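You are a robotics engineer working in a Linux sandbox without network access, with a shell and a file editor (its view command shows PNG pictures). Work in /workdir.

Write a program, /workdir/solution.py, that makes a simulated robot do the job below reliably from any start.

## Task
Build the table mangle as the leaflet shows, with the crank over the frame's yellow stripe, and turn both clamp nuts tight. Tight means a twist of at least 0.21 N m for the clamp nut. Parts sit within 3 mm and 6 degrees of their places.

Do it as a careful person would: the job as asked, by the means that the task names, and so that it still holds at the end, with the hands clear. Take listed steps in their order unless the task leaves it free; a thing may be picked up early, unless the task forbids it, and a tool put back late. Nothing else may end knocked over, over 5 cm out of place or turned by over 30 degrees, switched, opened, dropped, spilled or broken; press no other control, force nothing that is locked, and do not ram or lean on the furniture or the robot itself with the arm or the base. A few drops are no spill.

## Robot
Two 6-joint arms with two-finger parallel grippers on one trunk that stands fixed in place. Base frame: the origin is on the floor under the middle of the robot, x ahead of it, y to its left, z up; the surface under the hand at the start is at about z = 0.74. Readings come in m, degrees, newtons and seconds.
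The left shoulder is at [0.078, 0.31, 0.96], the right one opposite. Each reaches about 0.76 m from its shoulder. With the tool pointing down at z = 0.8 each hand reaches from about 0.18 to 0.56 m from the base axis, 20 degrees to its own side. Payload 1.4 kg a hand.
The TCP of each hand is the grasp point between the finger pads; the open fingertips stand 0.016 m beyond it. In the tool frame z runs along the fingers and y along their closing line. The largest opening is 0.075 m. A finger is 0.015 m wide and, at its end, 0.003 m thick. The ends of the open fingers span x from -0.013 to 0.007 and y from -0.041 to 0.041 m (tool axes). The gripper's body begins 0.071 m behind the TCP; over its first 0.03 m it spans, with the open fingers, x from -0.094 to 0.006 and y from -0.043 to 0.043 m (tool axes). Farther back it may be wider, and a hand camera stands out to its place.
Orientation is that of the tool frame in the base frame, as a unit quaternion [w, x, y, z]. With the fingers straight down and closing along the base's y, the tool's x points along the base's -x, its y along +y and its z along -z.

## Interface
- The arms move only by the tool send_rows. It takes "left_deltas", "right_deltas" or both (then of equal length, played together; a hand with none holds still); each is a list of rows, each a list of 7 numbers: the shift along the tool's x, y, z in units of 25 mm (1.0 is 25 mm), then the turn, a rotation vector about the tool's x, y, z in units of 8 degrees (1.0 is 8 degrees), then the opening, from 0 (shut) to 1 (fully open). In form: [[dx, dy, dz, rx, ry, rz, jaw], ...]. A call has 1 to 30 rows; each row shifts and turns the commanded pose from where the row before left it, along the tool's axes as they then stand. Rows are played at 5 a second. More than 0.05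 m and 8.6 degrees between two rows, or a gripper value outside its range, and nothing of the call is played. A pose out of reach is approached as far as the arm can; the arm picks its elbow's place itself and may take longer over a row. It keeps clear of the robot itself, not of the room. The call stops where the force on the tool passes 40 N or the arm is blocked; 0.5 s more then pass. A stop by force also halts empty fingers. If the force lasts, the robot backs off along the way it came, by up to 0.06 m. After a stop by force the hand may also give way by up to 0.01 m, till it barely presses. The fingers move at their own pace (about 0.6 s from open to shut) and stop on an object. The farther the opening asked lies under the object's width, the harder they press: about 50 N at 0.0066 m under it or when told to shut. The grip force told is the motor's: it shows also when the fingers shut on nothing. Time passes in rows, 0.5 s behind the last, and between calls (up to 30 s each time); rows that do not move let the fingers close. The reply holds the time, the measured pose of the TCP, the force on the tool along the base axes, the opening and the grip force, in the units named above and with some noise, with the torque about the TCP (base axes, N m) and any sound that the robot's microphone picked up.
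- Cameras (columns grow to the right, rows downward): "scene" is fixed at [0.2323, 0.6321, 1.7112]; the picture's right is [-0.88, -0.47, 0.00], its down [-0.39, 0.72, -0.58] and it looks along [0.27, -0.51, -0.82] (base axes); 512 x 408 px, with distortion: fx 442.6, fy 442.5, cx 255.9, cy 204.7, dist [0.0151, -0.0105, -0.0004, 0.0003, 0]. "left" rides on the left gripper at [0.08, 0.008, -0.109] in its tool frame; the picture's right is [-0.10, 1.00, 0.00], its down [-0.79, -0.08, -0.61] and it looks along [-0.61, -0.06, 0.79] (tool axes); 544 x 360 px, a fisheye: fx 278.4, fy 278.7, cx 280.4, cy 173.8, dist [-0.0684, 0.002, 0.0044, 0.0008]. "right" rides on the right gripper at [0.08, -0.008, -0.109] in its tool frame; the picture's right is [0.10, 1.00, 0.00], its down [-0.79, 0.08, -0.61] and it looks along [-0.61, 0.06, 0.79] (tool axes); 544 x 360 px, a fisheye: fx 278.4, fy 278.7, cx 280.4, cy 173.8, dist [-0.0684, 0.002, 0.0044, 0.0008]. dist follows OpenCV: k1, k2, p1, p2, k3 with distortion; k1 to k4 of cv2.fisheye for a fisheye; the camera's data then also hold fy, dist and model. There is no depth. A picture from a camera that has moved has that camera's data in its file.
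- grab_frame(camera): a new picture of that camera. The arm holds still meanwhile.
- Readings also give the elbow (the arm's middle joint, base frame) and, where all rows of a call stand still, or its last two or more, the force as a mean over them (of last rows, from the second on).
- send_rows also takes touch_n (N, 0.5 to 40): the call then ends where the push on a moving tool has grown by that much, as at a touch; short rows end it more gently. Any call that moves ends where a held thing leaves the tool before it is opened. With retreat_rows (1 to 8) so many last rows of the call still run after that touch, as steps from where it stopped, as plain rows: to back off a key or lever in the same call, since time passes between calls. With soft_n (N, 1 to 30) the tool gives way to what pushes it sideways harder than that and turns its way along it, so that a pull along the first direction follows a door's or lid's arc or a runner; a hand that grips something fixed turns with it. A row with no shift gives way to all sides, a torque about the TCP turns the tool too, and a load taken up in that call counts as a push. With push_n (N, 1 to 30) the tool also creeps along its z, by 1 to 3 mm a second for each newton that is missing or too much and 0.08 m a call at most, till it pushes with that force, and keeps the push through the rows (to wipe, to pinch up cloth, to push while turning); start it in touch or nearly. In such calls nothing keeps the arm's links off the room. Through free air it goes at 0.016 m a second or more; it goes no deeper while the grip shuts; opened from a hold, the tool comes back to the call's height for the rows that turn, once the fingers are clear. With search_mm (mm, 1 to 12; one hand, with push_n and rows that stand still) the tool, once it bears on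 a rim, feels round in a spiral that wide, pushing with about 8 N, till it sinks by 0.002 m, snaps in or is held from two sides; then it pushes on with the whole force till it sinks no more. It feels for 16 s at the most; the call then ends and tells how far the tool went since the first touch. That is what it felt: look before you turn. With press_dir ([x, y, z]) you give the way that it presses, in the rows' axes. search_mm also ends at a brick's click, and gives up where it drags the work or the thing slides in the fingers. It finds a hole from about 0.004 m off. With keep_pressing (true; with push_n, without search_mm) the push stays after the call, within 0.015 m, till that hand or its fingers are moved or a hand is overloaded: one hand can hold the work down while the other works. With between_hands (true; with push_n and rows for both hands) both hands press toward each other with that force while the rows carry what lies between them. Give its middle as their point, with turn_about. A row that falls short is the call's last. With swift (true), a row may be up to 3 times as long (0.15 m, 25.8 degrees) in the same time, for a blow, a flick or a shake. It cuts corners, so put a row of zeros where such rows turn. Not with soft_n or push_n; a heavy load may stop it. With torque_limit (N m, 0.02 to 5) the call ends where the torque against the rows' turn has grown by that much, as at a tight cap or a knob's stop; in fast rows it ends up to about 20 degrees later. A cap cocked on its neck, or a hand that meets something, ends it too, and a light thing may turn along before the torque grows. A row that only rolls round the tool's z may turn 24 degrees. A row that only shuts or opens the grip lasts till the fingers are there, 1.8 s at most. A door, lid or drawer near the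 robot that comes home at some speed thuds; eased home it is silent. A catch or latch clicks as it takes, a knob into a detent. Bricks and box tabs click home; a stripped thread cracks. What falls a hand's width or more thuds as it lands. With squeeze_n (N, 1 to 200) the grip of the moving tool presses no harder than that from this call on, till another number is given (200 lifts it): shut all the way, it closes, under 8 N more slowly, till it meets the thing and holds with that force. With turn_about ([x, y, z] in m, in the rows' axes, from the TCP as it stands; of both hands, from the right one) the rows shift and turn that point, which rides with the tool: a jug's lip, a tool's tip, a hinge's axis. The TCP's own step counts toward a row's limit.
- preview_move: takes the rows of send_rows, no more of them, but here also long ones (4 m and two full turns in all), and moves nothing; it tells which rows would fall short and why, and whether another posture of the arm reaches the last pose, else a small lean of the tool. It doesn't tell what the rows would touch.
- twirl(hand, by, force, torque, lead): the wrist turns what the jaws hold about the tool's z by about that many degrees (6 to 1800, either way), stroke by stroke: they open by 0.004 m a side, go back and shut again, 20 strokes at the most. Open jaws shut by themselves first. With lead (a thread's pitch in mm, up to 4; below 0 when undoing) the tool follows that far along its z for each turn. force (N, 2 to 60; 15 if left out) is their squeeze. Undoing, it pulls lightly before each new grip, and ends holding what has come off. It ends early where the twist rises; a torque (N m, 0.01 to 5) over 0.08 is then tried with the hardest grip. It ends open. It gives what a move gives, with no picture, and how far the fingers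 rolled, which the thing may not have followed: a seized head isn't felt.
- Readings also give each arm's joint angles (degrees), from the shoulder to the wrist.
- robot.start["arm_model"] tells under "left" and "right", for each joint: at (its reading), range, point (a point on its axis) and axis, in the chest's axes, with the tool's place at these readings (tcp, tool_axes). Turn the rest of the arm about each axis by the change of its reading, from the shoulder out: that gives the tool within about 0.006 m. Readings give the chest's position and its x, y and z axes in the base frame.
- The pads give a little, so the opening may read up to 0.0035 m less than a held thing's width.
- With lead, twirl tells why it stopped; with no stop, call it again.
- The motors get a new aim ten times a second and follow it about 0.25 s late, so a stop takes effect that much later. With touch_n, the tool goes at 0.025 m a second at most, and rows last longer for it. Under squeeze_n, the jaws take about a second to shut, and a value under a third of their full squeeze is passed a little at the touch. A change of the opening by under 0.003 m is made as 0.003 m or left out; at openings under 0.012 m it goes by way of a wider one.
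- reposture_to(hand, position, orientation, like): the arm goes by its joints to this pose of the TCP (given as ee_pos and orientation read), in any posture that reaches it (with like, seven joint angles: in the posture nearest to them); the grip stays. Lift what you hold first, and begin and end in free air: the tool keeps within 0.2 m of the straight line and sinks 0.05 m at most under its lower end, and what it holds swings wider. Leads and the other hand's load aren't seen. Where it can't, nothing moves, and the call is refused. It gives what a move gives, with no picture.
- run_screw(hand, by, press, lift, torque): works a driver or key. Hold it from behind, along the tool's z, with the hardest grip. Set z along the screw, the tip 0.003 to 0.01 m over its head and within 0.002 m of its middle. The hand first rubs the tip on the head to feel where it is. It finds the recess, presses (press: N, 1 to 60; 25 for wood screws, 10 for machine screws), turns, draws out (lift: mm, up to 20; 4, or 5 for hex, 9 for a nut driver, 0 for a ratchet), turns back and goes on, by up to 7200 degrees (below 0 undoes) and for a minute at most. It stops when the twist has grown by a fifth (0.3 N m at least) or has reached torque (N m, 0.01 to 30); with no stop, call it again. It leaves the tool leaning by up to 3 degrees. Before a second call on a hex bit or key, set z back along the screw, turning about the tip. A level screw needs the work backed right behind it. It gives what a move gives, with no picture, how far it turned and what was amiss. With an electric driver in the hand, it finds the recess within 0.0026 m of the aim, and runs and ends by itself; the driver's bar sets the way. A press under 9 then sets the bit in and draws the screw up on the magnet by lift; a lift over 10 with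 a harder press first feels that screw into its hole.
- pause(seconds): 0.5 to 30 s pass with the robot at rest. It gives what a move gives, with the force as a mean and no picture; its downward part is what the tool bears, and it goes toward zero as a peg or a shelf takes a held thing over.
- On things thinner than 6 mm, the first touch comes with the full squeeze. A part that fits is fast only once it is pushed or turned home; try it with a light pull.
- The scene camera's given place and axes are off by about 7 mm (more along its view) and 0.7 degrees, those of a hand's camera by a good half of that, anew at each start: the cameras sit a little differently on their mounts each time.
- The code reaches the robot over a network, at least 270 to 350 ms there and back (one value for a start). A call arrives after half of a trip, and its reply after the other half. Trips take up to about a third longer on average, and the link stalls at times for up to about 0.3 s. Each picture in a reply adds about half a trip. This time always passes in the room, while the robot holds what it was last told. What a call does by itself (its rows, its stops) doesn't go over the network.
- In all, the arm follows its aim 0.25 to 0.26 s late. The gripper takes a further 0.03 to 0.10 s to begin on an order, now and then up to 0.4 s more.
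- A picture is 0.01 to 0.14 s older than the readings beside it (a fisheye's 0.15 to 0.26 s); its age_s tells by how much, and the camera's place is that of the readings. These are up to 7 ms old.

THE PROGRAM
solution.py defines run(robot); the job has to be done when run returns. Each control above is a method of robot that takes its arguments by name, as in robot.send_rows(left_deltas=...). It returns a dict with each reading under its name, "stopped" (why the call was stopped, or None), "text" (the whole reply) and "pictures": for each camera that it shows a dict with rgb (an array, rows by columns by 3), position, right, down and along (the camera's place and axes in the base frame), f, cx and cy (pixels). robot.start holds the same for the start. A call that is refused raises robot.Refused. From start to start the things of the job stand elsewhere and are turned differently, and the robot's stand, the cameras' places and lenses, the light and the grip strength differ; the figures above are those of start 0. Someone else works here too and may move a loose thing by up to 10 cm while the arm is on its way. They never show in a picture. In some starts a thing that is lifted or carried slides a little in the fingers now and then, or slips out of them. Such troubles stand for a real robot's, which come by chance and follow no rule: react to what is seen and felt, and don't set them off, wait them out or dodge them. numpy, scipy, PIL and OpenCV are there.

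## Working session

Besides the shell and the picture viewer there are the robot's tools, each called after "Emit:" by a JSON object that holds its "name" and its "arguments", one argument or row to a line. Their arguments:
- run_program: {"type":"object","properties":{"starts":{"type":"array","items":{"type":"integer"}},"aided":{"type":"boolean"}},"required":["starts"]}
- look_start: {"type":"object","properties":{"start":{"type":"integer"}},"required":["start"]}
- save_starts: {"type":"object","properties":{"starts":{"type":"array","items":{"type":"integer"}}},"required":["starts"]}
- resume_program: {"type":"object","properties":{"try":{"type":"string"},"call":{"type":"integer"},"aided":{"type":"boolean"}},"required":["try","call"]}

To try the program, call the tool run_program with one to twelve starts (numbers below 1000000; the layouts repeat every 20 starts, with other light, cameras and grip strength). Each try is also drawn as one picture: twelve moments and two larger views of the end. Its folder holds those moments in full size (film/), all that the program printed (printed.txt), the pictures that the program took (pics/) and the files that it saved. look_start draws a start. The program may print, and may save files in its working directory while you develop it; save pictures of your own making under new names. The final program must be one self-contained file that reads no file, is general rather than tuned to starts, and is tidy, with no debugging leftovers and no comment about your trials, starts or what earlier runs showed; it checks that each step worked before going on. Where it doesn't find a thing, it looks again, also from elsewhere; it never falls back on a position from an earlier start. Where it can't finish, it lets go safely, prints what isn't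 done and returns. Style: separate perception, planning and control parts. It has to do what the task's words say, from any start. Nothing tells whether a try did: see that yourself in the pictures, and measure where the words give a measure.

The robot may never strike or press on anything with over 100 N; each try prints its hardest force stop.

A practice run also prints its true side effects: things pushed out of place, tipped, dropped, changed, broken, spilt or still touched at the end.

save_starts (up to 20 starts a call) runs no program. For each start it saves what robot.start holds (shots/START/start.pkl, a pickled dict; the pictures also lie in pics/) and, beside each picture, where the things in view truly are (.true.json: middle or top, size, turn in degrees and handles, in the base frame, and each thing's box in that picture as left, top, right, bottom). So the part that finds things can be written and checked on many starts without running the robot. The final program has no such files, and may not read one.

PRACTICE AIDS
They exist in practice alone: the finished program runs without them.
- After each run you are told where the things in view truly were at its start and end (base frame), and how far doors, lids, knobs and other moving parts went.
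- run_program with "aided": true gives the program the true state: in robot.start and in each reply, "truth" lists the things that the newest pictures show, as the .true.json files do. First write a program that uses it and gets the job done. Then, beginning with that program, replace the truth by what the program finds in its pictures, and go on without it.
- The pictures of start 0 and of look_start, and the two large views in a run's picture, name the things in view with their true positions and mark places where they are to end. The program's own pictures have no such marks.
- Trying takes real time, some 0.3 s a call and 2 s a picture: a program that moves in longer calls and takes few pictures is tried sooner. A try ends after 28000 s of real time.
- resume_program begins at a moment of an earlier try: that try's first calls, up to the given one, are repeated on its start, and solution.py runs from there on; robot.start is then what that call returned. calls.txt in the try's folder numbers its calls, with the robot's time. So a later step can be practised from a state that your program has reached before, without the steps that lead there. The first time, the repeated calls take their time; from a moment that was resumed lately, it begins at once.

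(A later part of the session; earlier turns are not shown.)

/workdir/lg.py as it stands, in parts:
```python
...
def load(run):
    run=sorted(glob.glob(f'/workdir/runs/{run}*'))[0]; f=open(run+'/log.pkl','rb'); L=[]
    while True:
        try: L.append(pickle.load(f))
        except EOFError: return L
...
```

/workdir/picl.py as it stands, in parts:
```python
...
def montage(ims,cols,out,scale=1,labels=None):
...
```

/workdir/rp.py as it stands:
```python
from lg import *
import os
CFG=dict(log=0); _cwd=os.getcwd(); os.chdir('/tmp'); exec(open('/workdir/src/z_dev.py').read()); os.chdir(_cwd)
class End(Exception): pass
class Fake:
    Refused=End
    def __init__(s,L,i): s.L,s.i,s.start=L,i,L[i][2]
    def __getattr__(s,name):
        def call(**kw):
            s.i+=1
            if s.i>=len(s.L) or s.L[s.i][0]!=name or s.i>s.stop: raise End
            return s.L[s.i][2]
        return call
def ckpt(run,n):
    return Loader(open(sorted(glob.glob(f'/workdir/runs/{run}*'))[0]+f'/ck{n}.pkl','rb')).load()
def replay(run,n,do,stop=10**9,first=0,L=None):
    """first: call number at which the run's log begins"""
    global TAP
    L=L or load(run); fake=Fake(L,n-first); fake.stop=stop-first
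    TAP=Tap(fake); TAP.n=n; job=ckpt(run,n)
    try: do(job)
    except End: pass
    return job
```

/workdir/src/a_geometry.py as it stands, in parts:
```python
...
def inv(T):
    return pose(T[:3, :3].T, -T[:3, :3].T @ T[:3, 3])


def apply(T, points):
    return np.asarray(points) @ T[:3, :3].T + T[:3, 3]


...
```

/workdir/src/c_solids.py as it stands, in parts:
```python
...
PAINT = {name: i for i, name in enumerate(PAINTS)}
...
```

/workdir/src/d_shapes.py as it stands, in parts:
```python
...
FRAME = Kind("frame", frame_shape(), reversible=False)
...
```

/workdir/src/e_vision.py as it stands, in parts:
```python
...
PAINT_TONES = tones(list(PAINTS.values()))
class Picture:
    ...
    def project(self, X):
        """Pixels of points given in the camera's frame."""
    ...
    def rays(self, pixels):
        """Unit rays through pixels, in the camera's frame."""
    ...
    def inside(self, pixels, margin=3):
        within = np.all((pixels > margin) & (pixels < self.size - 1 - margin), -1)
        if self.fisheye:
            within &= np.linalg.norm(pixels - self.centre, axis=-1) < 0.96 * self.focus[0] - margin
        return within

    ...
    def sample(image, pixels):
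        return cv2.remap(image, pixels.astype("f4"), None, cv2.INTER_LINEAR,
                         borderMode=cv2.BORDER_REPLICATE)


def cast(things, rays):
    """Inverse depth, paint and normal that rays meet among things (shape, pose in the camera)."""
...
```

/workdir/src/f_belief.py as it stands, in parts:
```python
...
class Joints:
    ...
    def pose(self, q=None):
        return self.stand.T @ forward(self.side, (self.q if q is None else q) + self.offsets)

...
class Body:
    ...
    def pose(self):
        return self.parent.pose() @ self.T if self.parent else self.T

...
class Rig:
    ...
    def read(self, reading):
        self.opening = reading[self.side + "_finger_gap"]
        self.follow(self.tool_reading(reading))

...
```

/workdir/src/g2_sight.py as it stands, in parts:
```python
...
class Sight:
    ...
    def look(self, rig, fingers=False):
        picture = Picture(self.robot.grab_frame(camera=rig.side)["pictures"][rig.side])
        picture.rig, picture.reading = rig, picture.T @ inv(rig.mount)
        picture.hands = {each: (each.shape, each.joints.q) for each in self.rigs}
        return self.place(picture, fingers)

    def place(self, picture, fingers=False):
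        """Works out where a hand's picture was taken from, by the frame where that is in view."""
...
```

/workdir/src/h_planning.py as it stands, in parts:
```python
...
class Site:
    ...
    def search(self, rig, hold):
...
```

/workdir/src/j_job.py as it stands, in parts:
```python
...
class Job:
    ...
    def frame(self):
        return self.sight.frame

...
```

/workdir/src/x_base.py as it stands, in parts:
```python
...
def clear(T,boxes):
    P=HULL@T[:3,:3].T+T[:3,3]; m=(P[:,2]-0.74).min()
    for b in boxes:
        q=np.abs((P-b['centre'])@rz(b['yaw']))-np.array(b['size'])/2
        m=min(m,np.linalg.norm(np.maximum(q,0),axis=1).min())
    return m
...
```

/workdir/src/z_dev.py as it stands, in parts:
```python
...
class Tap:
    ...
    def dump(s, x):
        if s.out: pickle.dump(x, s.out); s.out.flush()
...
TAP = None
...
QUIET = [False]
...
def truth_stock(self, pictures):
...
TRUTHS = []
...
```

```bash
cd /workdir; cat > sv.py <<'E'
"""extract the first survey of runs into small files"""
from lg import *
import os,sys
os.makedirs('sv',exist_ok=True)
for d in sorted(glob.glob(f'runs/{sys.argv[1]}_*')):
    f=open(d+'/log.pkl','rb'); L=[]
    import re
    n=int(re.search(r'\[(\d+) \d+s\] (offsets|=====|end, cpu)',open(d+'/dev.txt').read()).group(1))
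    for i in range(n+1): L.append(pickle.load(f))
    pickle.dump(L,open('sv/'+d[5:]+'.pkl','wb')); print(d,n,end='; ')
E
python sv.py 032; python sv.py 026; cat > o1.py <<'E'
exec(open('rp.py').read())
import sys
QUIET[0]=True
def survey(name,stock=None):
    global TAP
    L=pickle.load(open(f'sv/{name}.pkl','rb')); fake=Fake(L,0); fake.stop=1e9; TAP=Tap(fake); job=Job(TAP); pics=[]; TRUTHS.clear(); TRUTHS.extend(L[0][2]['truth'])
    for i in range(1,len(L)):
        n,kw,r=L[i]
        if n=='send_rows':
            for a in job.arms: a.read(r)
        elif kw['camera']!='scene': fake.i=i-1; pics.append(job.sight.look(job.arms[kw['camera']=='right'],fingers=True))
    return job,pics,L
if __name__=='__main__':
  ims=[]
  for name in sys.argv[1:]:
    job,pics,L=survey(name); truth_stock(job.sight,pics)
    X,Y=np.mgrid[.15:.85:.002,-.75:.75:.002]; P=np.stack([X,Y,X*0+.75],-1); lay=[]
    for p in pics:
        job.sight.place(p); Xc=apply(inv(p.T),P.reshape(-1,3)); px=p.project(Xc); d=np.linalg.norm(Xc,axis=1)
        ok=p.inside(px)&(d<.75)
        gp=np.mgrid[0:360:4,0:544:4][::-1].reshape(2,-1).T; near=cast(p.own+[(FRAME.shape,inv(p.T)@job.frame.pose())],p.rays(gp))[0].reshape(90,136)
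        hid=cv2.dilate((near>0).astype('u1'),np.ones((3,3))); ok&=hid[np.clip(px[:,1]/4,0,89).astype(int),np.clip(px[:,0]/4,0,135).astype(int)]==0
        c=p.sample(p.rgb,px.reshape(*X.shape,2)); ok=ok.reshape(X.shape); m=np.median(c[ok&(X>.3)&(X<.65)&(abs(Y)<.5)],0); c=c/m*[200,160,110]; c[~ok]=np.nan; lay.append(c)
    im=np.nan_to_num(np.nanmedian(lay,0)); ims.append(np.clip(im,0,255).astype('u1')[::-1,::-1])
  montage(ims,2,'v/a.png',1.2,labels=sys.argv[1:])
E
python -W ignore o1.py 032_start0 032_start2 032_start3 032_start7 032_start8 032_start9
```

```text
runs/032_start0 27; runs/032_start1 27; runs/032_start10 27; runs/032_start2 27; runs/032_start3 27; runs/032_start4 27; runs/032_start6 27; runs/032_start7 27; runs/032_start8 27; runs/032_start9 27; runs/026_start0 24; runs/026_start1 24; runs/026_start2 24; runs/026_start5 24; runs/026_start6 24; runs/026_start7 24; 
```

View /workdir/v/a.png

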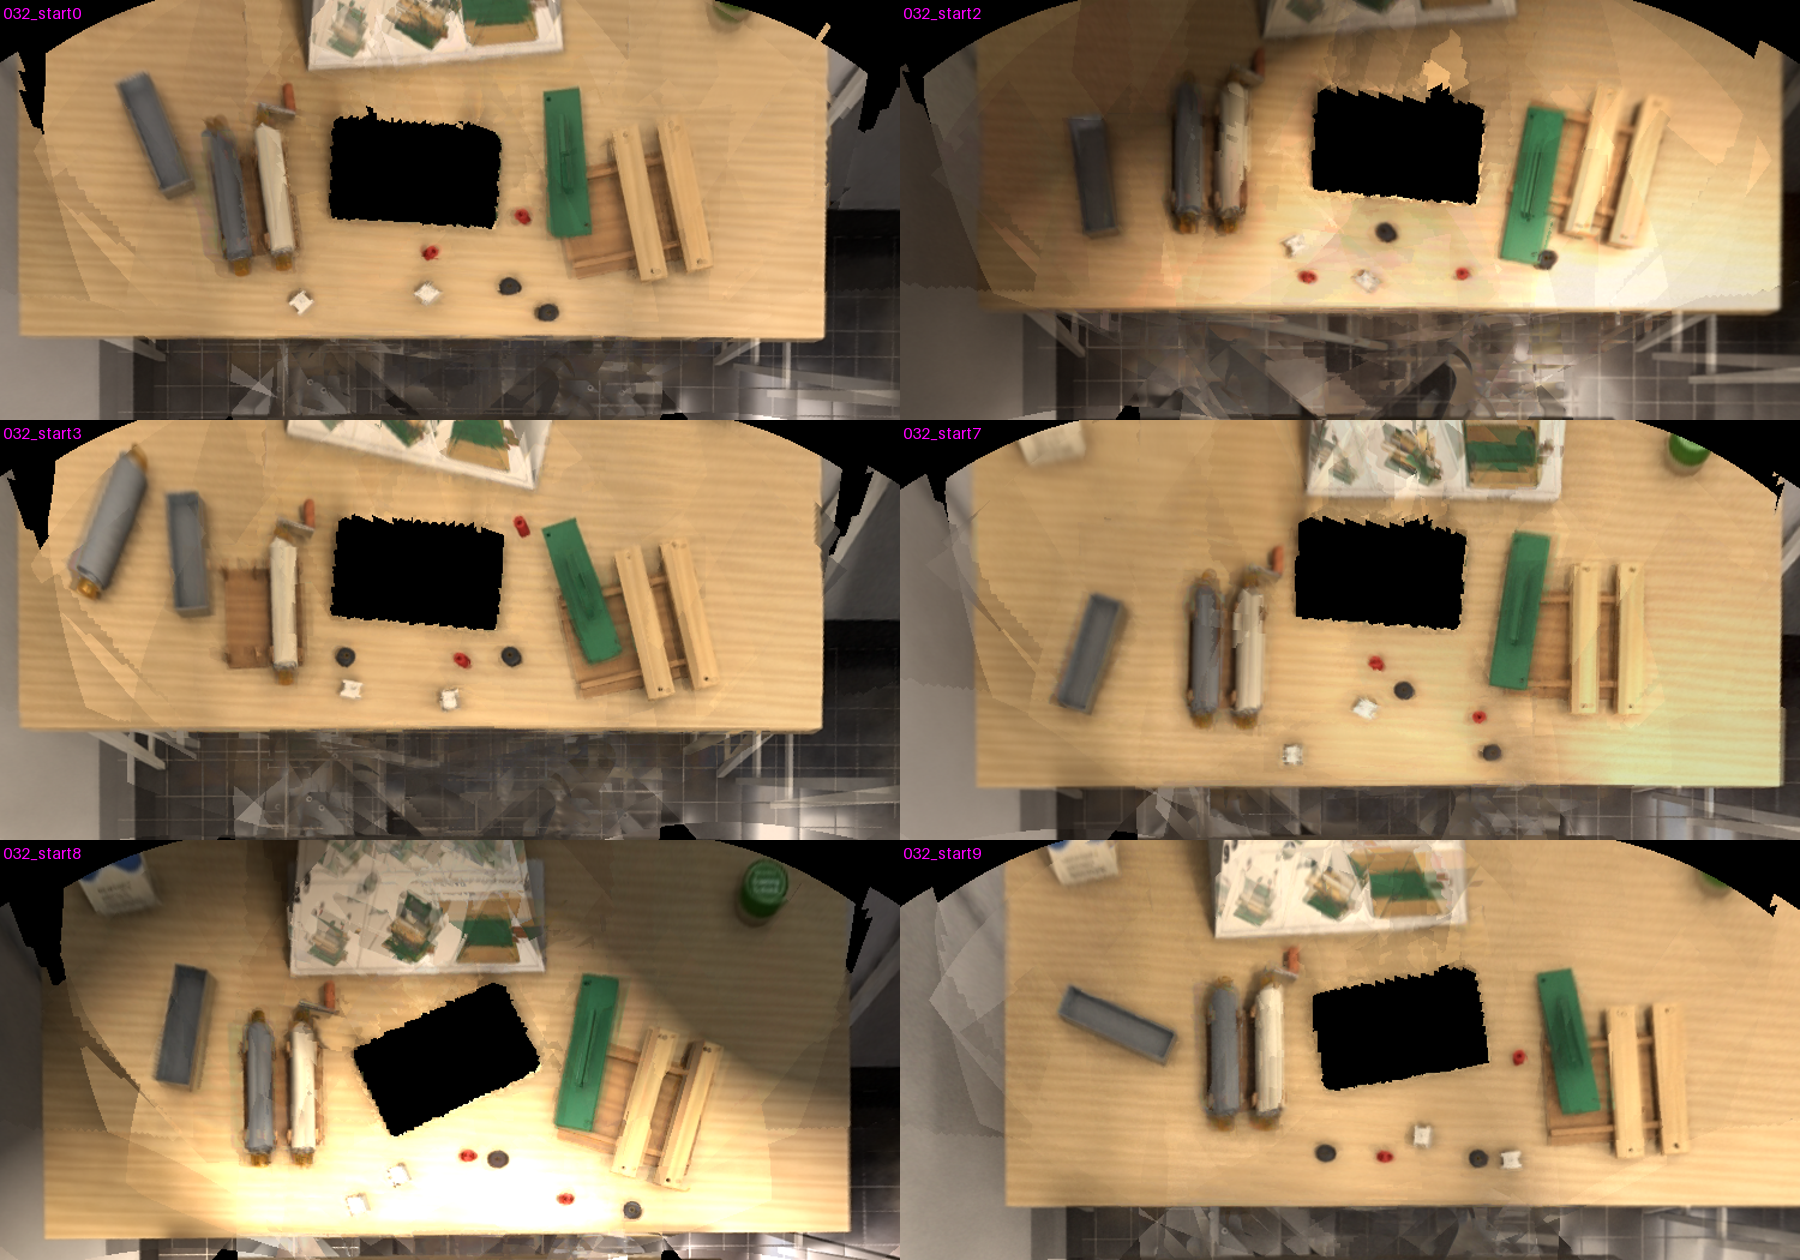

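```bash
cd /workdir; cat > o2.py <<'E'
exec(open('o1.py').read().replace('__main__','x'))
R=collections.defaultdict(list)
for f in sorted(glob.glob('sv/*.pkl')):
    name=f[3:-4]
    if name.startswith('026') and name[-1]!='5': continue
    job,pics,L=survey(name); truth_stock(job.sight,pics); tb=[]
    for p in pics:
        job.sight.place(p); gp=np.mgrid[4:356:3,4:540:3][::-1].reshape(2,-1).T; rays=p.rays(gp)
        bodies=[(t.kind.shape,inv(p.T)@t.pose()) for t in job.sight.things]
        near,paint,n=cast(p.own+bodies,rays); w=rays@p.T[:3,:3].T; hit=p.T[:3,3]+w*((.74-p.T[2,3])/np.minimum(w[:,2],-1e-3))[:,None]
        tone=p.tone[gp[:,1],gp[:,0]]; ok=p.inside(gp)
        t=ok&(near==0)&(abs(hit[:,1])<.5)&(abs(hit[:,0]-job.frame.T[0,3]+.05)<.18)
        m=np.median(tone[t],0); tb.append(m)
        for k,i in PAINT.items():
            s=ok&(paint==i)&(near>1/.55)&((n@p.T[:3,:3].T)[:,2]>.5)
            if s.sum()>3: R[k].append(np.median(tone[s],0)-[m[0],0,0])
    tb=np.array(tb); print(name,np.median(tb[:6],0).round(2).tolist(),np.median(tb[6:],0).round(2).tolist(),tb.std(0).round(2).tolist()); R['table']+=list(tb*[0,1,1])
for k,v in R.items():
    v=np.array(v); print(k,len(v),np.median(v,0).round(2).tolist(),(np.diff(np.percentile(v,[10,90],0),axis=0)[0]/2.56).round(2).tolist(),'model',(PAINT_TONES[PAINT[k]]-[PAINT_TONES[0][0],0,0]).astype(float).round(2).tolist())
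E
python -W ignore o2.py; python -c "
from lib import *
montage([np.array(Image.open(sorted(glob.glob(f'shots/{s}/pics/*scene.png'))[0])) for s in (1,8,11,13,15,17,18,19)],4,'v/a.png',.8)"
```

```text
026_start5 [3.2799999713897705, 0.2199999988079071, 0.4000000059604645] [3.569999933242798, 0.12999999523162842, 0.3400000035762787] [0.17000000178813934, 0.05999999865889549, 0.03999999910593033]
032_start0 [3.2300000190734863, 0.23999999463558197, 0.41999998688697815] [3.3399999141693115, 0.2199999988079071, 0.4000000059604645] [0.05999999865889549, 0.009999999776482582, 0.009999999776482582]
032_start1 [3.119999885559082, 0.1599999964237213, 0.3499999940395355] [3.4000000953674316, 0.14000000059604645, 0.33000001311302185] [0.17000000178813934, 0.009999999776482582, 0.009999999776482582]
032_start10 [3.4100000858306885, 0.17000000178813934, 0.36000001430511475] [3.4700000286102295, 0.18000000715255737, 0.36000001430511475] [0.07000000029802322, 0.009999999776482582, 0.009999999776482582]
032_start2 [3.450000047683716, 0.23000000417232513, 0.3499999940395355] [3.4200000762939453, 0.18000000715255737, 0.33000001311302185] [0.05999999865889549, 0.029999999329447746, 0.019999999552965164]
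032_start3 [3.390000104904175, 0.12999999523162842, 0.2800000011920929] [3.4000000953674316, 0.15000000596046448, 0.30000001192092896] [0.03999999910593033, 0.009999999776482582, 0.009999999776482582]
032_start4 [3.4600000381469727, 0.20999999344348907, 0.4000000059604645] [3.4800000190734863, 0.15000000596046448, 0.36000001430511475] [0.03999999910593033, 0.029999999329447746, 0.019999999552965164]
032_start6 [3.450000047683716, 0.17000000178813934, 0.3400000035762787] [3.4700000286102295, 0.12999999523162842, 0.30000001192092896] [0.03999999910593033, 0.019999999552965164, 0.019999999552965164]
032_start7 [3.3399999141693115, 0.33000001311302185, 0.5] [3.4100000858306885, 0.2800000011920929, 0.46000000834465027] [0.07000000029802322, 0.029999999329447746, 0.019999999552965164]
032_start8 [3.4200000762939453, 0.20000000298023224, 0.3799999952316284] [3.440000057220459, 0.25, 0.4000000059604645] [0.05000000074505806, 0.03999999910593033, 0.029999999329447746]
032_start9 [3.380000114440918, 0.1899999976158142, 0.3199999928474426] [3.369999885559082, 0.18000000715255737, 0.3100000023841858] [0.029999999329447746, 0.009999999776482582, 0.009999999776482582]
green 128 [-0.43, -0.65, 0.07] [0.1, 0.08, 0.05] model [-0.51, -1.01, 0.06]
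steel 80 [-0.32, 0.08, 0.16] [0.14, 0.07, 0.07] model [-0.07, 0.04, 0.05]
brass 93 [-0.52, 0.34, 0.75] [0.12, 0.09, 0.18] model [-0.37, 0.49, 1.24]
cream 76 [0.13, 0.06, 0.17] [0.13, 0.05, 0.05] model [0.16, 0.07, 0.19]
grey 58 [-0.27, 0.02, 0.04] [0.18, 0.05, 0.06] model [-0.23, -0.02, -0.02]
zinc 45 [-0.44, 0.02, 0.03] [0.15, 0.05, 0.06] model [-0.26, -0.02, 0.01]
white 104 [0.19, 0.02, 0.06] [0.08, 0.04, 0.05] model [0.17, 0.04, 0.1]
red 92 [-0.28, 1.03, 0.54] [0.11, 0.17, 0.07] model [-0.62, 1.86, 0.81]
brown 132 [-0.37, 0.32, 0.47] [0.23, 0.05, 0.07] model [-0.35, 0.49, 0.63]
hole 84 [-0.52, 0.36, 0.56] [0.16, 0.4, 0.11] model [-0.91, 0.21, 0.33]
finger 132 [-0.74, 0.05, 0.07] [0.15, 0.07, 0.07] model [-0.71, 0.04, 0.05]
bulk 132 [-0.56, 0.03, 0.05] [0.22, 0.05, 0.06] model [-0.71, 0.04, 0.05]
yellow 65 [-0.19, 0.13, 0.9] [0.09, 0.06, 0.08] model [-0.13, 0.21, 1.37]
black 100 [-0.52, 0.09, 0.11] [0.14, 0.07, 0.07] model [-0.73, 0.04, 0.02]
handle 35 [-0.33, 0.57, 0.59] [0.19, 0.05, 0.06] model [-0.37, 0.8, 0.83]
pine 63 [-0.01, 0.19, 0.41] [0.1, 0.07, 0.06] model [0.01, 0.29, 0.52]
table 132 [0.0, 0.18, 0.36] [0.0, 0.05, 0.05] model [0.0, 0.26, 0.46]
```

View /workdir/v/a.png

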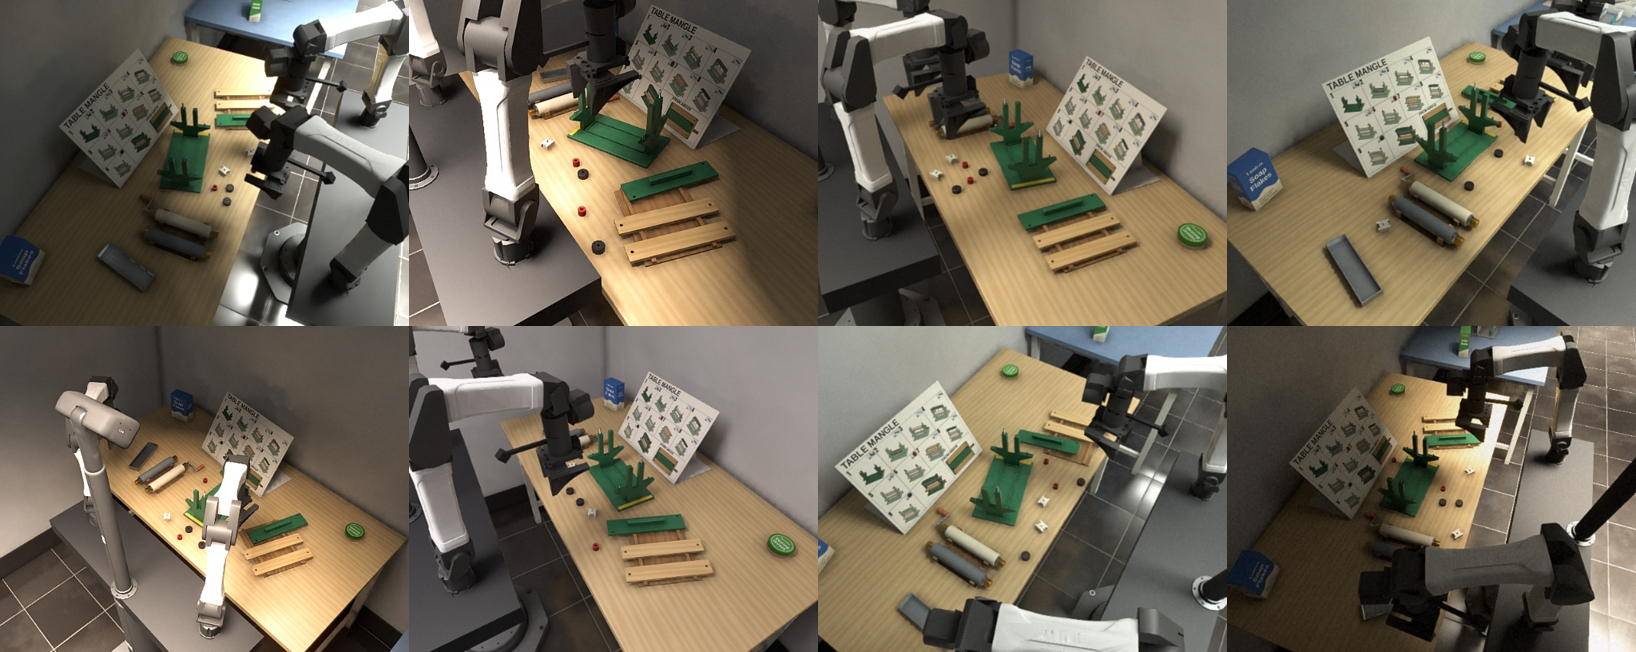

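```bash
cd /workdir; ls; wc -l src/*.py; cat mk.py
```

```text
FP.pkl
b2.py
b3.py
bench.pkl
bench.py
ed.py
ex.sh
exp1.py
kin.pkl
kin2.pkl
lg.py
lib.py
mk.py
mkx.py
mont.py
o1.py
o2.py
off.py
old
p1.py
p2.py
p2all.sh
p3.py
picl.py
pics
plot.py
q1.py
r1.py
r10.py
r11.py
r12.py
r13.py
r14.py
r2.py
r3.py
r4.py
r5.py
r6.py
r7.py
r8.py
r9.py
rays.pkl
refine.py
rp.py
runs
sh.sh
shots
solution.py
src
start0
sv
sv.py
t0.py
t1.py
t10.py
t11.py
t12.py
t13.py
t2.py
t3.py
t4.py
t5.py
t6.py
t7.py
t8.py
t9.py
truth.py
up.py
v
v004.pkl
   115 src/a_geometry.py
    76 src/b_kinematics.py
   104 src/c_solids.py
   130 src/d_shapes.py
   241 src/e_vision.py
   185 src/f_belief.py
    39 src/g1_ground.py
    68 src/g2_sight.py
   462 src/h_planning.py
   150 src/i_control.py
   514 src/j_job.py
    76 src/x_base.py
    59 src/x_params.py
   217 src/z_dev.py
  2436 total
import glob,sys
def mk(**cfg):
    src='\n'.join(open(f).read().rstrip('\n')+'\n\n' for f in sorted(glob.glob('/workdir/src/[a-w]*_*.py'))).rstrip('\n')+'\n'
    if cfg: src+='\nCFG = '+repr(cfg)+'\n'+open('/workdir/src/z_dev.py').read()
    compile(src,'solution.py','exec'); open('/workdir/solution.py','w').write(src)
if __name__=='__main__': mk(**eval('dict('+' '.join(sys.argv[1:])+')'))
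```

```bash
cd /workdir; cat src/a_geometry.py src/c_solids.py src/d_shapes.py
```

```text
"""Builds the table mangle: drip pan, rollers, blocks, springs, boards, top bar and nuts.

Lengths are in metres and poses are 4 x 4 matrices; the shapes of the parts are in millimetres.
"""
import collections
import functools
import itertools
import math

import cv2
import numpy as np
from scipy.ndimage import gaussian_filter1d
from scipy.sparse.csgraph import dijkstra
from scipy.spatial import ConvexHull
from scipy.spatial.transform import Rotation

MM = 0.001
UP = np.array([0.0, 0.0, 1.0])


# ======================================================================================
# Geometry
# ======================================================================================

def rot(vector):
    return cv2.Rodrigues(np.asarray(vector, float))[0]


def rotvec(R):
    sine = np.array([R[2, 1] - R[1, 2], R[0, 2] - R[2, 0], R[1, 0] - R[0, 1]]) / 2
    size, cosine = math.sqrt(sine @ sine), (np.trace(R) - 1) / 2
    if cosine < -0.99:
        return Rotation.from_matrix(R).as_rotvec()
    return sine * math.atan2(size, cosine) / max(size, 1e-12)


def rx(degrees):
    return rot([np.radians(degrees), 0, 0])


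def ry(degrees):
    return rot([0, np.radians(degrees), 0])


def rz(degrees):
    return rot([0, 0, np.radians(degrees)])


def pose(R=None, p=(0, 0, 0)):
    T = np.eye(4)
    if R is not None:
        T[:3, :3] = R
    T[:3, 3] = p
    return T


def shift(x=0.0, y=0.0, z=0.0):
    return pose(None, (x, y, z))


def inv(T):
    return pose(T[:3, :3].T, -T[:3, :3].T @ T[:3, 3])


def apply(T, points):
    return np.asarray(points) @ T[:3, :3].T + T[:3, 3]


def screw(x):
    """The pose after a small steady motion with velocity x[:3] and turn x[3:]."""
    half = rot(x[3:] / 2)
    return pose(half @ half, half @ x[:3])


def unscrew(T):
    turn = rotvec(T[:3, :3])
    return np.r_[rot(-turn / 2) @ T[:3, 3], turn]


def adjoint(T):
    """Takes such motions from the frame T to the frame that T is given in."""
    A = np.zeros((6, 6))
    A[:3, :3] = A[3:, 3:] = T[:3, :3]
    A[:3, 3:] = np.cross(T[:3, 3], T[:3, :3].T).T
    return A


def spread(millimetres, degrees):
    """The covariance of a pose, from one or three deviations each of place and turn."""
    return np.diag(np.r_[np.ones(3) * millimetres * MM, np.ones(3) * np.radians(degrees)] ** 2)


def blend(A, B, share):
    turn = rotvec(A[:3, :3].T @ B[:3, :3])
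    return pose(A[:3, :3] @ rot(turn * share), A[:3, 3] + share * (B[:3, 3] - A[:3, 3]))


def gap(A, B):
    """Distance and angle (degrees) between two poses."""
    turn = rotvec(A[:3, :3].T @ B[:3, :3])
    return np.linalg.norm(A[:3, 3] - B[:3, 3]), np.degrees(np.linalg.norm(turn))


def heading(T):
    return np.degrees(np.arctan2(T[1, 0], T[0, 0]))


def wrap(degrees, period=360.0):
    return (degrees + period / 2) % period - period / 2


def unit(v):
    return v / np.maximum(np.linalg.norm(v, axis=-1, keepdims=True), 1e-12)


# ======================================================================================
# Shapes: every thing is a union of convex solids
# ======================================================================================

PAINTS = {
    "table": (214, 172, 116), "green": (42, 108, 64), "yellow": (232, 196, 44),
    "steel": (150, 145, 140), "brass": (170, 112, 30), "cream": (232, 220, 184),
    "grey": (108, 110, 112), "zinc": (104, 106, 104), "pine": (224, 176, 112),
    "white": (226, 218, 200), "red": (170, 30, 26), "black": (46, 44, 44),
    "brown": (140, 92, 54), "handle": (168, 84, 44), "hole": (40, 32, 22),
    "tin": (170, 152, 112), "finger": (48, 46, 44), "bulk": (48, 46, 44),
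}
PAINT = {name: i for i, name in enumerate(PAINTS)}


class Solid:
    """The convex hull of some points (mm). The edges of "bulk" are too rough to be looked for."""

    def __init__(self, points, paint):
        self.points = np.asarray(points, float) * MM
        self.paint = PAINT[paint]
        hull = ConvexHull(self.points)
        planes = hull.equations
        first = np.unique(np.round(planes * [1, 1, 1, 10], 4) + 0.0, axis=0, return_index=True)[1]
        self.planes = planes[first]
        self.edges = []
        for face, (corners, others) in enumerate(zip(hull.simplices, hull.neighbors)):
            for k, other in enumerate(others):
                if other > face and planes[face, :3] @ planes[other, :3] < 0.9995:
                    ends = self.points[np.delete(corners, k)]
                    self.edges.append((*ends, planes[face, :3], planes[other, :3]))


def box(xs, ys, zs, paint):
    return Solid(list(itertools.product(xs, ys, zs)), paint)


def plate(xs, outline, paint):
    """A convex outline in y and z, drawn out along x."""
    return Solid([(x, y, z) for x in xs for y, z in outline], paint)


def rod(axis, ends, radii, paint, at=(0, 0), sides=16):
    """A round body along the axis (0, 1 or 2), whose other two coordinates are `at`."""
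    turns = np.arange(sides) * 2 * np.pi / sides
    ring = (1 + (np.pi / sides) ** 2 / 6) * np.c_[np.cos(turns), np.sin(turns)]
    return Solid([np.insert(p, axis, end) for end, radius in zip(ends, np.ones(len(ends)) * radii)
                  for p in radius * ring + at], paint)


def hole(radius, height, at=(0, 0)):
    return rod(2, (height - 0.1, height + 0.1), radius, "hole", at)


class Shape:
    """Solids in one frame, with points sampled along their edges."""

    def __init__(self, solids, spacing=1.5):
        self.solids = solids
        self.planes = np.vstack([s.planes for s in solids])
        self.starts = np.cumsum([0] + [len(s.planes) for s in solids[:-1]])
        self.paints = np.array([s.paint for s in solids])
        self.corners = np.vstack([s.points for s in solids])
        self.low, self.high = self.corners.min(0), self.corners.max(0)
        self.middle, self.radius = (self.low + self.high) / 2, np.linalg.norm(self.high - self.low) / 2
        rows = []
        for solid in solids:
            for a, b, left, right in solid.edges:
                length = np.linalg.norm(b - a)
                if length > 0.5 * MM:
                    count = int(np.ceil(length / (spacing * MM)))
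                    along = a + (np.arange(count)[:, None] + 0.5) / count * (b - a)
                    rows.append(np.c_[along, np.tile([*(b - a) / count, *left, *right, solid.paint],
                                                     (count, 1))])
        self.points, self.steps, self.left, self.right, paint = np.split(np.vstack(rows), [3, 6, 9, 12], 1)
        self.sharp = paint[:, 0] != PAINT["bulk"]
        self.rounded = np.sum(self.left * self.right, 1) > 0.82
        probes = np.vstack([self.corners, self.points])
        self.probes = probes[np.unique(np.round(probes / (4 * MM)), axis=0, return_index=True)[1]]

    def distance(self, points, most):
        """A lower bound of the distance to the nearest of the points, up to `most`."""
        near = points[np.all((points > self.low - most) & (points < self.high + most), 1)]
        beyond = self.planes[:, :3] @ near.T + self.planes[:, 3:]
        return np.maximum.reduceat(beyond, self.starts).min(initial=most)

    def cast(self, eye, rays):
        """Inverse depth (0 for a miss), paint and face normal that rays from the eye meet."""
        room = -(self.planes[:, :3] @ eye + self.planes[:, 3])
        room[np.abs(room) < 1e-7] = 1e-7
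        nearness = (self.planes[:, :3] / room[:, None]).astype("f4") @ rays.T.astype("f4")
        best = np.zeros(len(rays), "f4")
        paint, face = np.zeros(len(rays), int), np.zeros(len(rays), int)
        for solid, start in zip(self.solids, self.starts):
            span = np.arange(start, start + len(solid.planes))
            front, back = span[room[span] < 0], span[room[span] > 0]
            if len(front):
                enter = nearness[front].min(0)
                hit = np.flatnonzero((enter > best) & (enter > nearness[back].max(0)))
                best[hit], paint[hit] = enter[hit], solid.paint
                face[hit] = front[nearness[np.ix_(front, hit)].argmin(0)]
        return best, paint, self.planes[face, :3]


BOTH = (1, -1)
QUARTERS = tuple(itertools.product(BOTH, BOTH))


@functools.lru_cache(64)
def hand_shape(side, opening):
    """The gripper with its camera, in the tool's frame, at an opening in millimetres."""
    cuts = [(14.3, (5.7, -5.8), (0.3, 3.2)), (-7.4, (3.3, -22), (0.2, 8.5)),
            (-50, (6.2, -68), (4.6, 22.9)), (-70, (6.2, -94), (4.6, 25))]
    half, mirror, solids = opening / 2, SIDES[side], []
    for sign in BOTH:
        rings = [[(x, sign * (half + y), z) for x in xs for y in ys] for z, xs, ys in cuts]
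        solids += [Solid(a + b, paint) for a, b, paint in zip(rings, rings[1:], ("finger", "finger", "bulk"))]
    camera = np.array(list(itertools.product((-11, 11), (-11, 11), (-20, 4)))) @ ry(-37.5).T
    solids += [box((-20, 6.2), (mirror * (half - 34.8), mirror * (half + 5)), (-72, -65.1), "finger"),
               box((-90, 0), (-47, 47), (-98, -71), "bulk"),
               rod(2, (-200, -98), 33, "bulk", (-44, 0), sides=8)]
    strut = box((-20, 80), (3 * mirror, 13 * mirror), (-120, -110), "bulk")
    return Shape(solids), Shape([Solid(camera + (80, 8 * mirror, -109), "bulk"), strut])


UPPER_ARM_SHAPE = Shape([box((-20, 60), (-40, 40), (0, 300), "bulk")], spacing=8)
FOREARM_SHAPE = Shape([box((-20, 300), (-38, 38), (240, 360), "bulk")], spacing=8)
TRUNK_SHAPE = Shape([box((-100, 166), (-500, 500), (600, 860), "bulk"),
                     *(box((0, 118), (side * 242, side * 358), (860, 1010), "bulk") for side in BOTH)], spacing=8)
UNSEEN = Shape([box((380, 800), (-700, 700), (740, 932), "bulk")], spacing=20)


def frame_shape():
    """The origin is on the table under the middle of the frame, and x points to the stripe."""
    solids = [box((-133.8, 133.8), (-74.2, 74.2), (4.6, 11.6), "green"),
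              box((119.3, 133.6), (-68.7, 68.7), (11.6, 11.8), "yellow")]
    for end in BOTH:
        cheek = (end * 103.2, end * 116.7)
        solids += [box(cheek, (-29.6, 29.6), (11.6, 68), "green"),
                   rod(2, (167.8, 192), 2.8, "steel", (end * 110, end * 22), sides=12),
                   box((-98.8, 98.8), (end * 27.4, end * 30.4), (11.6, 17.3), "green"),
                   box((end * 96.5, end * 98.8), (-27.4, 27.4), (11.6, 17.3), "green")]
        for side in BOTH:
            post = [(12.9, 68), (29.6, 68), (29.6, 167.8), (14.5, 167.8), (12.9, 161)]
            wing = [(29.6, 45.8), (77.2, 77.4), (77.2, 81.6), (29.6, 81.6)]
            solids += [plate(cheek, [(side * y, z) for y, z in outline], "green") for outline in (post, wing)]
            solids.append(rod(2, (81.6, 93.5), 2.3, "steel", (end * 110, side * 56.5), sides=12))
    return Shape(solids)


def roller_shape(paint, *extras):
    solids = [rod(0, (-93.6, 93.6), 20.1, paint, sides=24), *extras]
    for end in BOTH:
        solids += [rod(0, (end * 93.6, end * 102.2), (14.5, 12.6), "steel"),
                   rod(0, (end * 102.2, end * 119.8), 11.7, "brass")]
    return Shape(solids)


def block_shape():
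    """The flanges lie on either side in y."""
    body = [(x * end, y, z) for end in BOTH for y in (-7.5, 7.5) for x, z in ((11.7, 0), (12.5, 1.8), (12.5, 17))]
    solids = [Solid(body, "white"), rod(2, (17, 25.3, 27), (3.3, 3.3, 2), "white", sides=12)]
    flange = [(12.8, 3.6), (12.8, 17), (7.5, 17), (7.5, 7), (9.3, 3.6)]
    return Shape(solids + [plate((-17.2, 17.2), [(side * y, z) for y, z in flange], "white") for side in BOTH])


SHORT_STYLES = ((15, 0, 0), (30, 0, 0), (0, 0, 0), (45, 0, 0), (-15, 0, 0))
LONG_STYLES = ((0, 3, 0), (10, 0, 0), (8, 18, 0), (20, 0, 0), (15, 32, 0), (30, 0, 0), (45, 0, 0), (45, -20, 0))


class Kind:
    """A sort of thing and how it is handled. The fingers close along its y.

    spin: the axis about which its turn doesn't matter; reversible: it may go in end for end;
    seats: where it belongs in the frame (mm); entry: the height at which it would catch;
    ends: how far from its middle it has to fit; width, tip: its width between the fingers and the
    height of their tips; styles: the tool's tilts and shifts along x and z, the best first.
    """

    def __init__(self, name, shape, spin=None, reversible=True, seats=(), seat_turn=0, entry=0, ends=0,
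                 width=0, tip=0, styles=SHORT_STYLES, squeeze=30, weight=0.0, level=0.0):
        self.name, self.shape, self.spin, self.reversible = name, shape, spin, reversible
        self.seats = [pose(rz(seat_turn), np.array(seat) * MM) for seat in seats]
        self.entry, self.ends, self.width, self.tip = entry * MM, ends * MM, width * MM, tip * MM
        self.styles, self.squeeze, self.weight = styles, squeeze, weight
        self.level = level * MM
        self.small = shape.radius < 0.04


FRAME = Kind("frame", frame_shape(), reversible=False)
PAN = Kind("drip pan",
           Shape([Solid([(a * x, b * y, z) for a, b in QUARTERS for x, y, z in ((92, 24.3, 0), (94, 26.3, 19.6))], "tin"),
                  box((-94.2, 94.2), (-26.5, 26.5), (19.7, 20), "zinc")]),
           seats=[(0, 0, 12)], entry=17.5, ends=94, width=52, tip=9,
           styles=((0, -15, 0), (6, -8, 0), (-8, -11, 0), (15, 0, 0), (30, 0, 0), (45, 0, 0), (45, -30, 0)),
           squeeze=20, weight=1.0)
CRANK_ROLLER = Kind("crank roller",
                    roller_shape("cream", rod(0, (119.8, 132.7), 4.3, "steel", sides=12),
                                 box((132.7, 139), (-7, 7), (-55, 5), "steel"),
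                                 rod(0, (139, 182.5), 8.8, "handle", (0, -50.4), sides=12)),
                    spin=0, reversible=False, seats=[(0, 0, 80)], entry=180, ends=110, width=40, tip=-12,
                    styles=LONG_STYLES, squeeze=50, weight=3.0, level=20)
PRESSURE_ROLLER = Kind("pressure roller", roller_shape("grey"), spin=0, seats=[(0, 0, 120)], entry=180,
                       ends=110, width=40, tip=-12, styles=LONG_STYLES, squeeze=50, weight=3.0, level=20)
BLOCK = Kind("bearing block", block_shape(), seats=[(110, 0, 132), (-110, 0, 132)], seat_turn=90,
             entry=168, ends=15, width=26, tip=9)
SPRING = Kind("rubber spring", Shape([rod(2, (0, 17), 9, "red"), hole(4.5, 17)]), spin=2,
              seats=[(110, 0, 150), (-110, 0, 150)], entry=159, width=18, tip=6, squeeze=8)
BOARD = Kind("feed board",
             Shape([box((-122, 122), (-22, 22), (0.2, 8.8), "pine"), *(hole(3.8, 8.8, (end * 110, 0)) for end in BOTH)]),
             seats=[(0, 56.5, 82), (0, -56.5, 82)], entry=93.5, ends=110, width=44, tip=2,
             styles=[(tilt, slide, depth) for depth in (-4, 0)
                     for tilt, slide in ((20, 0), (10, 0), (30, 0), (30, -20), (45, 0), (0, 0), (45, -30))],
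             squeeze=45, weight=0.5)
BAR = Kind("top bar",
           Shape([box((-125, 125), (-30, 30), (0, 7), "green"), box((-60, 60), (-6.8, 6.8), (7, 27.5), "green"),
                  *(hole(3.1, 7, (end * 110, end * 22)) for end in BOTH)]),
           seats=[(0, 0, 168)], entry=192, ends=110, width=14, tip=11,
           styles=LONG_STYLES, squeeze=50, weight=2.0)
NUT = Kind("clamp nut",
           Shape([rod(2, (0, 0.8, 14.1, 14.9), (13.1, 13.9, 13.9, 13.1), "black", sides=24),
                  rod(2, (14.8, 15), 4.8, "brass"), hole(2.9, 15)]),
           spin=2, seats=[(110, 22, 181.5), (-110, -22, 181.5)], entry=192, width=28.5, tip=3.5)
NUT_HOME, NUT_PITCH = 175 * MM, 1 * MM
ROLLER_REST = Kind("roller rest",
                   Shape([box((-82, 82), (-63, 63), (0, 6), "brown"),
                          *(box((a * 60, a * 76), (b * y, b * (y + 6)), (6, 28), "brown")
                            for a, b in QUARTERS for y in (8, 56))]))
RACK = Kind("ribbed board",
            Shape([box((-90, 90), (-115, 115), (0, 6), "brown"),
                   *(box((end * 66, end * 74), (-115, 115), (6, 14), "brown") for end in BOTH)]))
STEPS = (PAN, CRANK_ROLLER, PRESSURE_ROLLER, BLOCK, SPRING, BOARD, BAR, NUT)
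```

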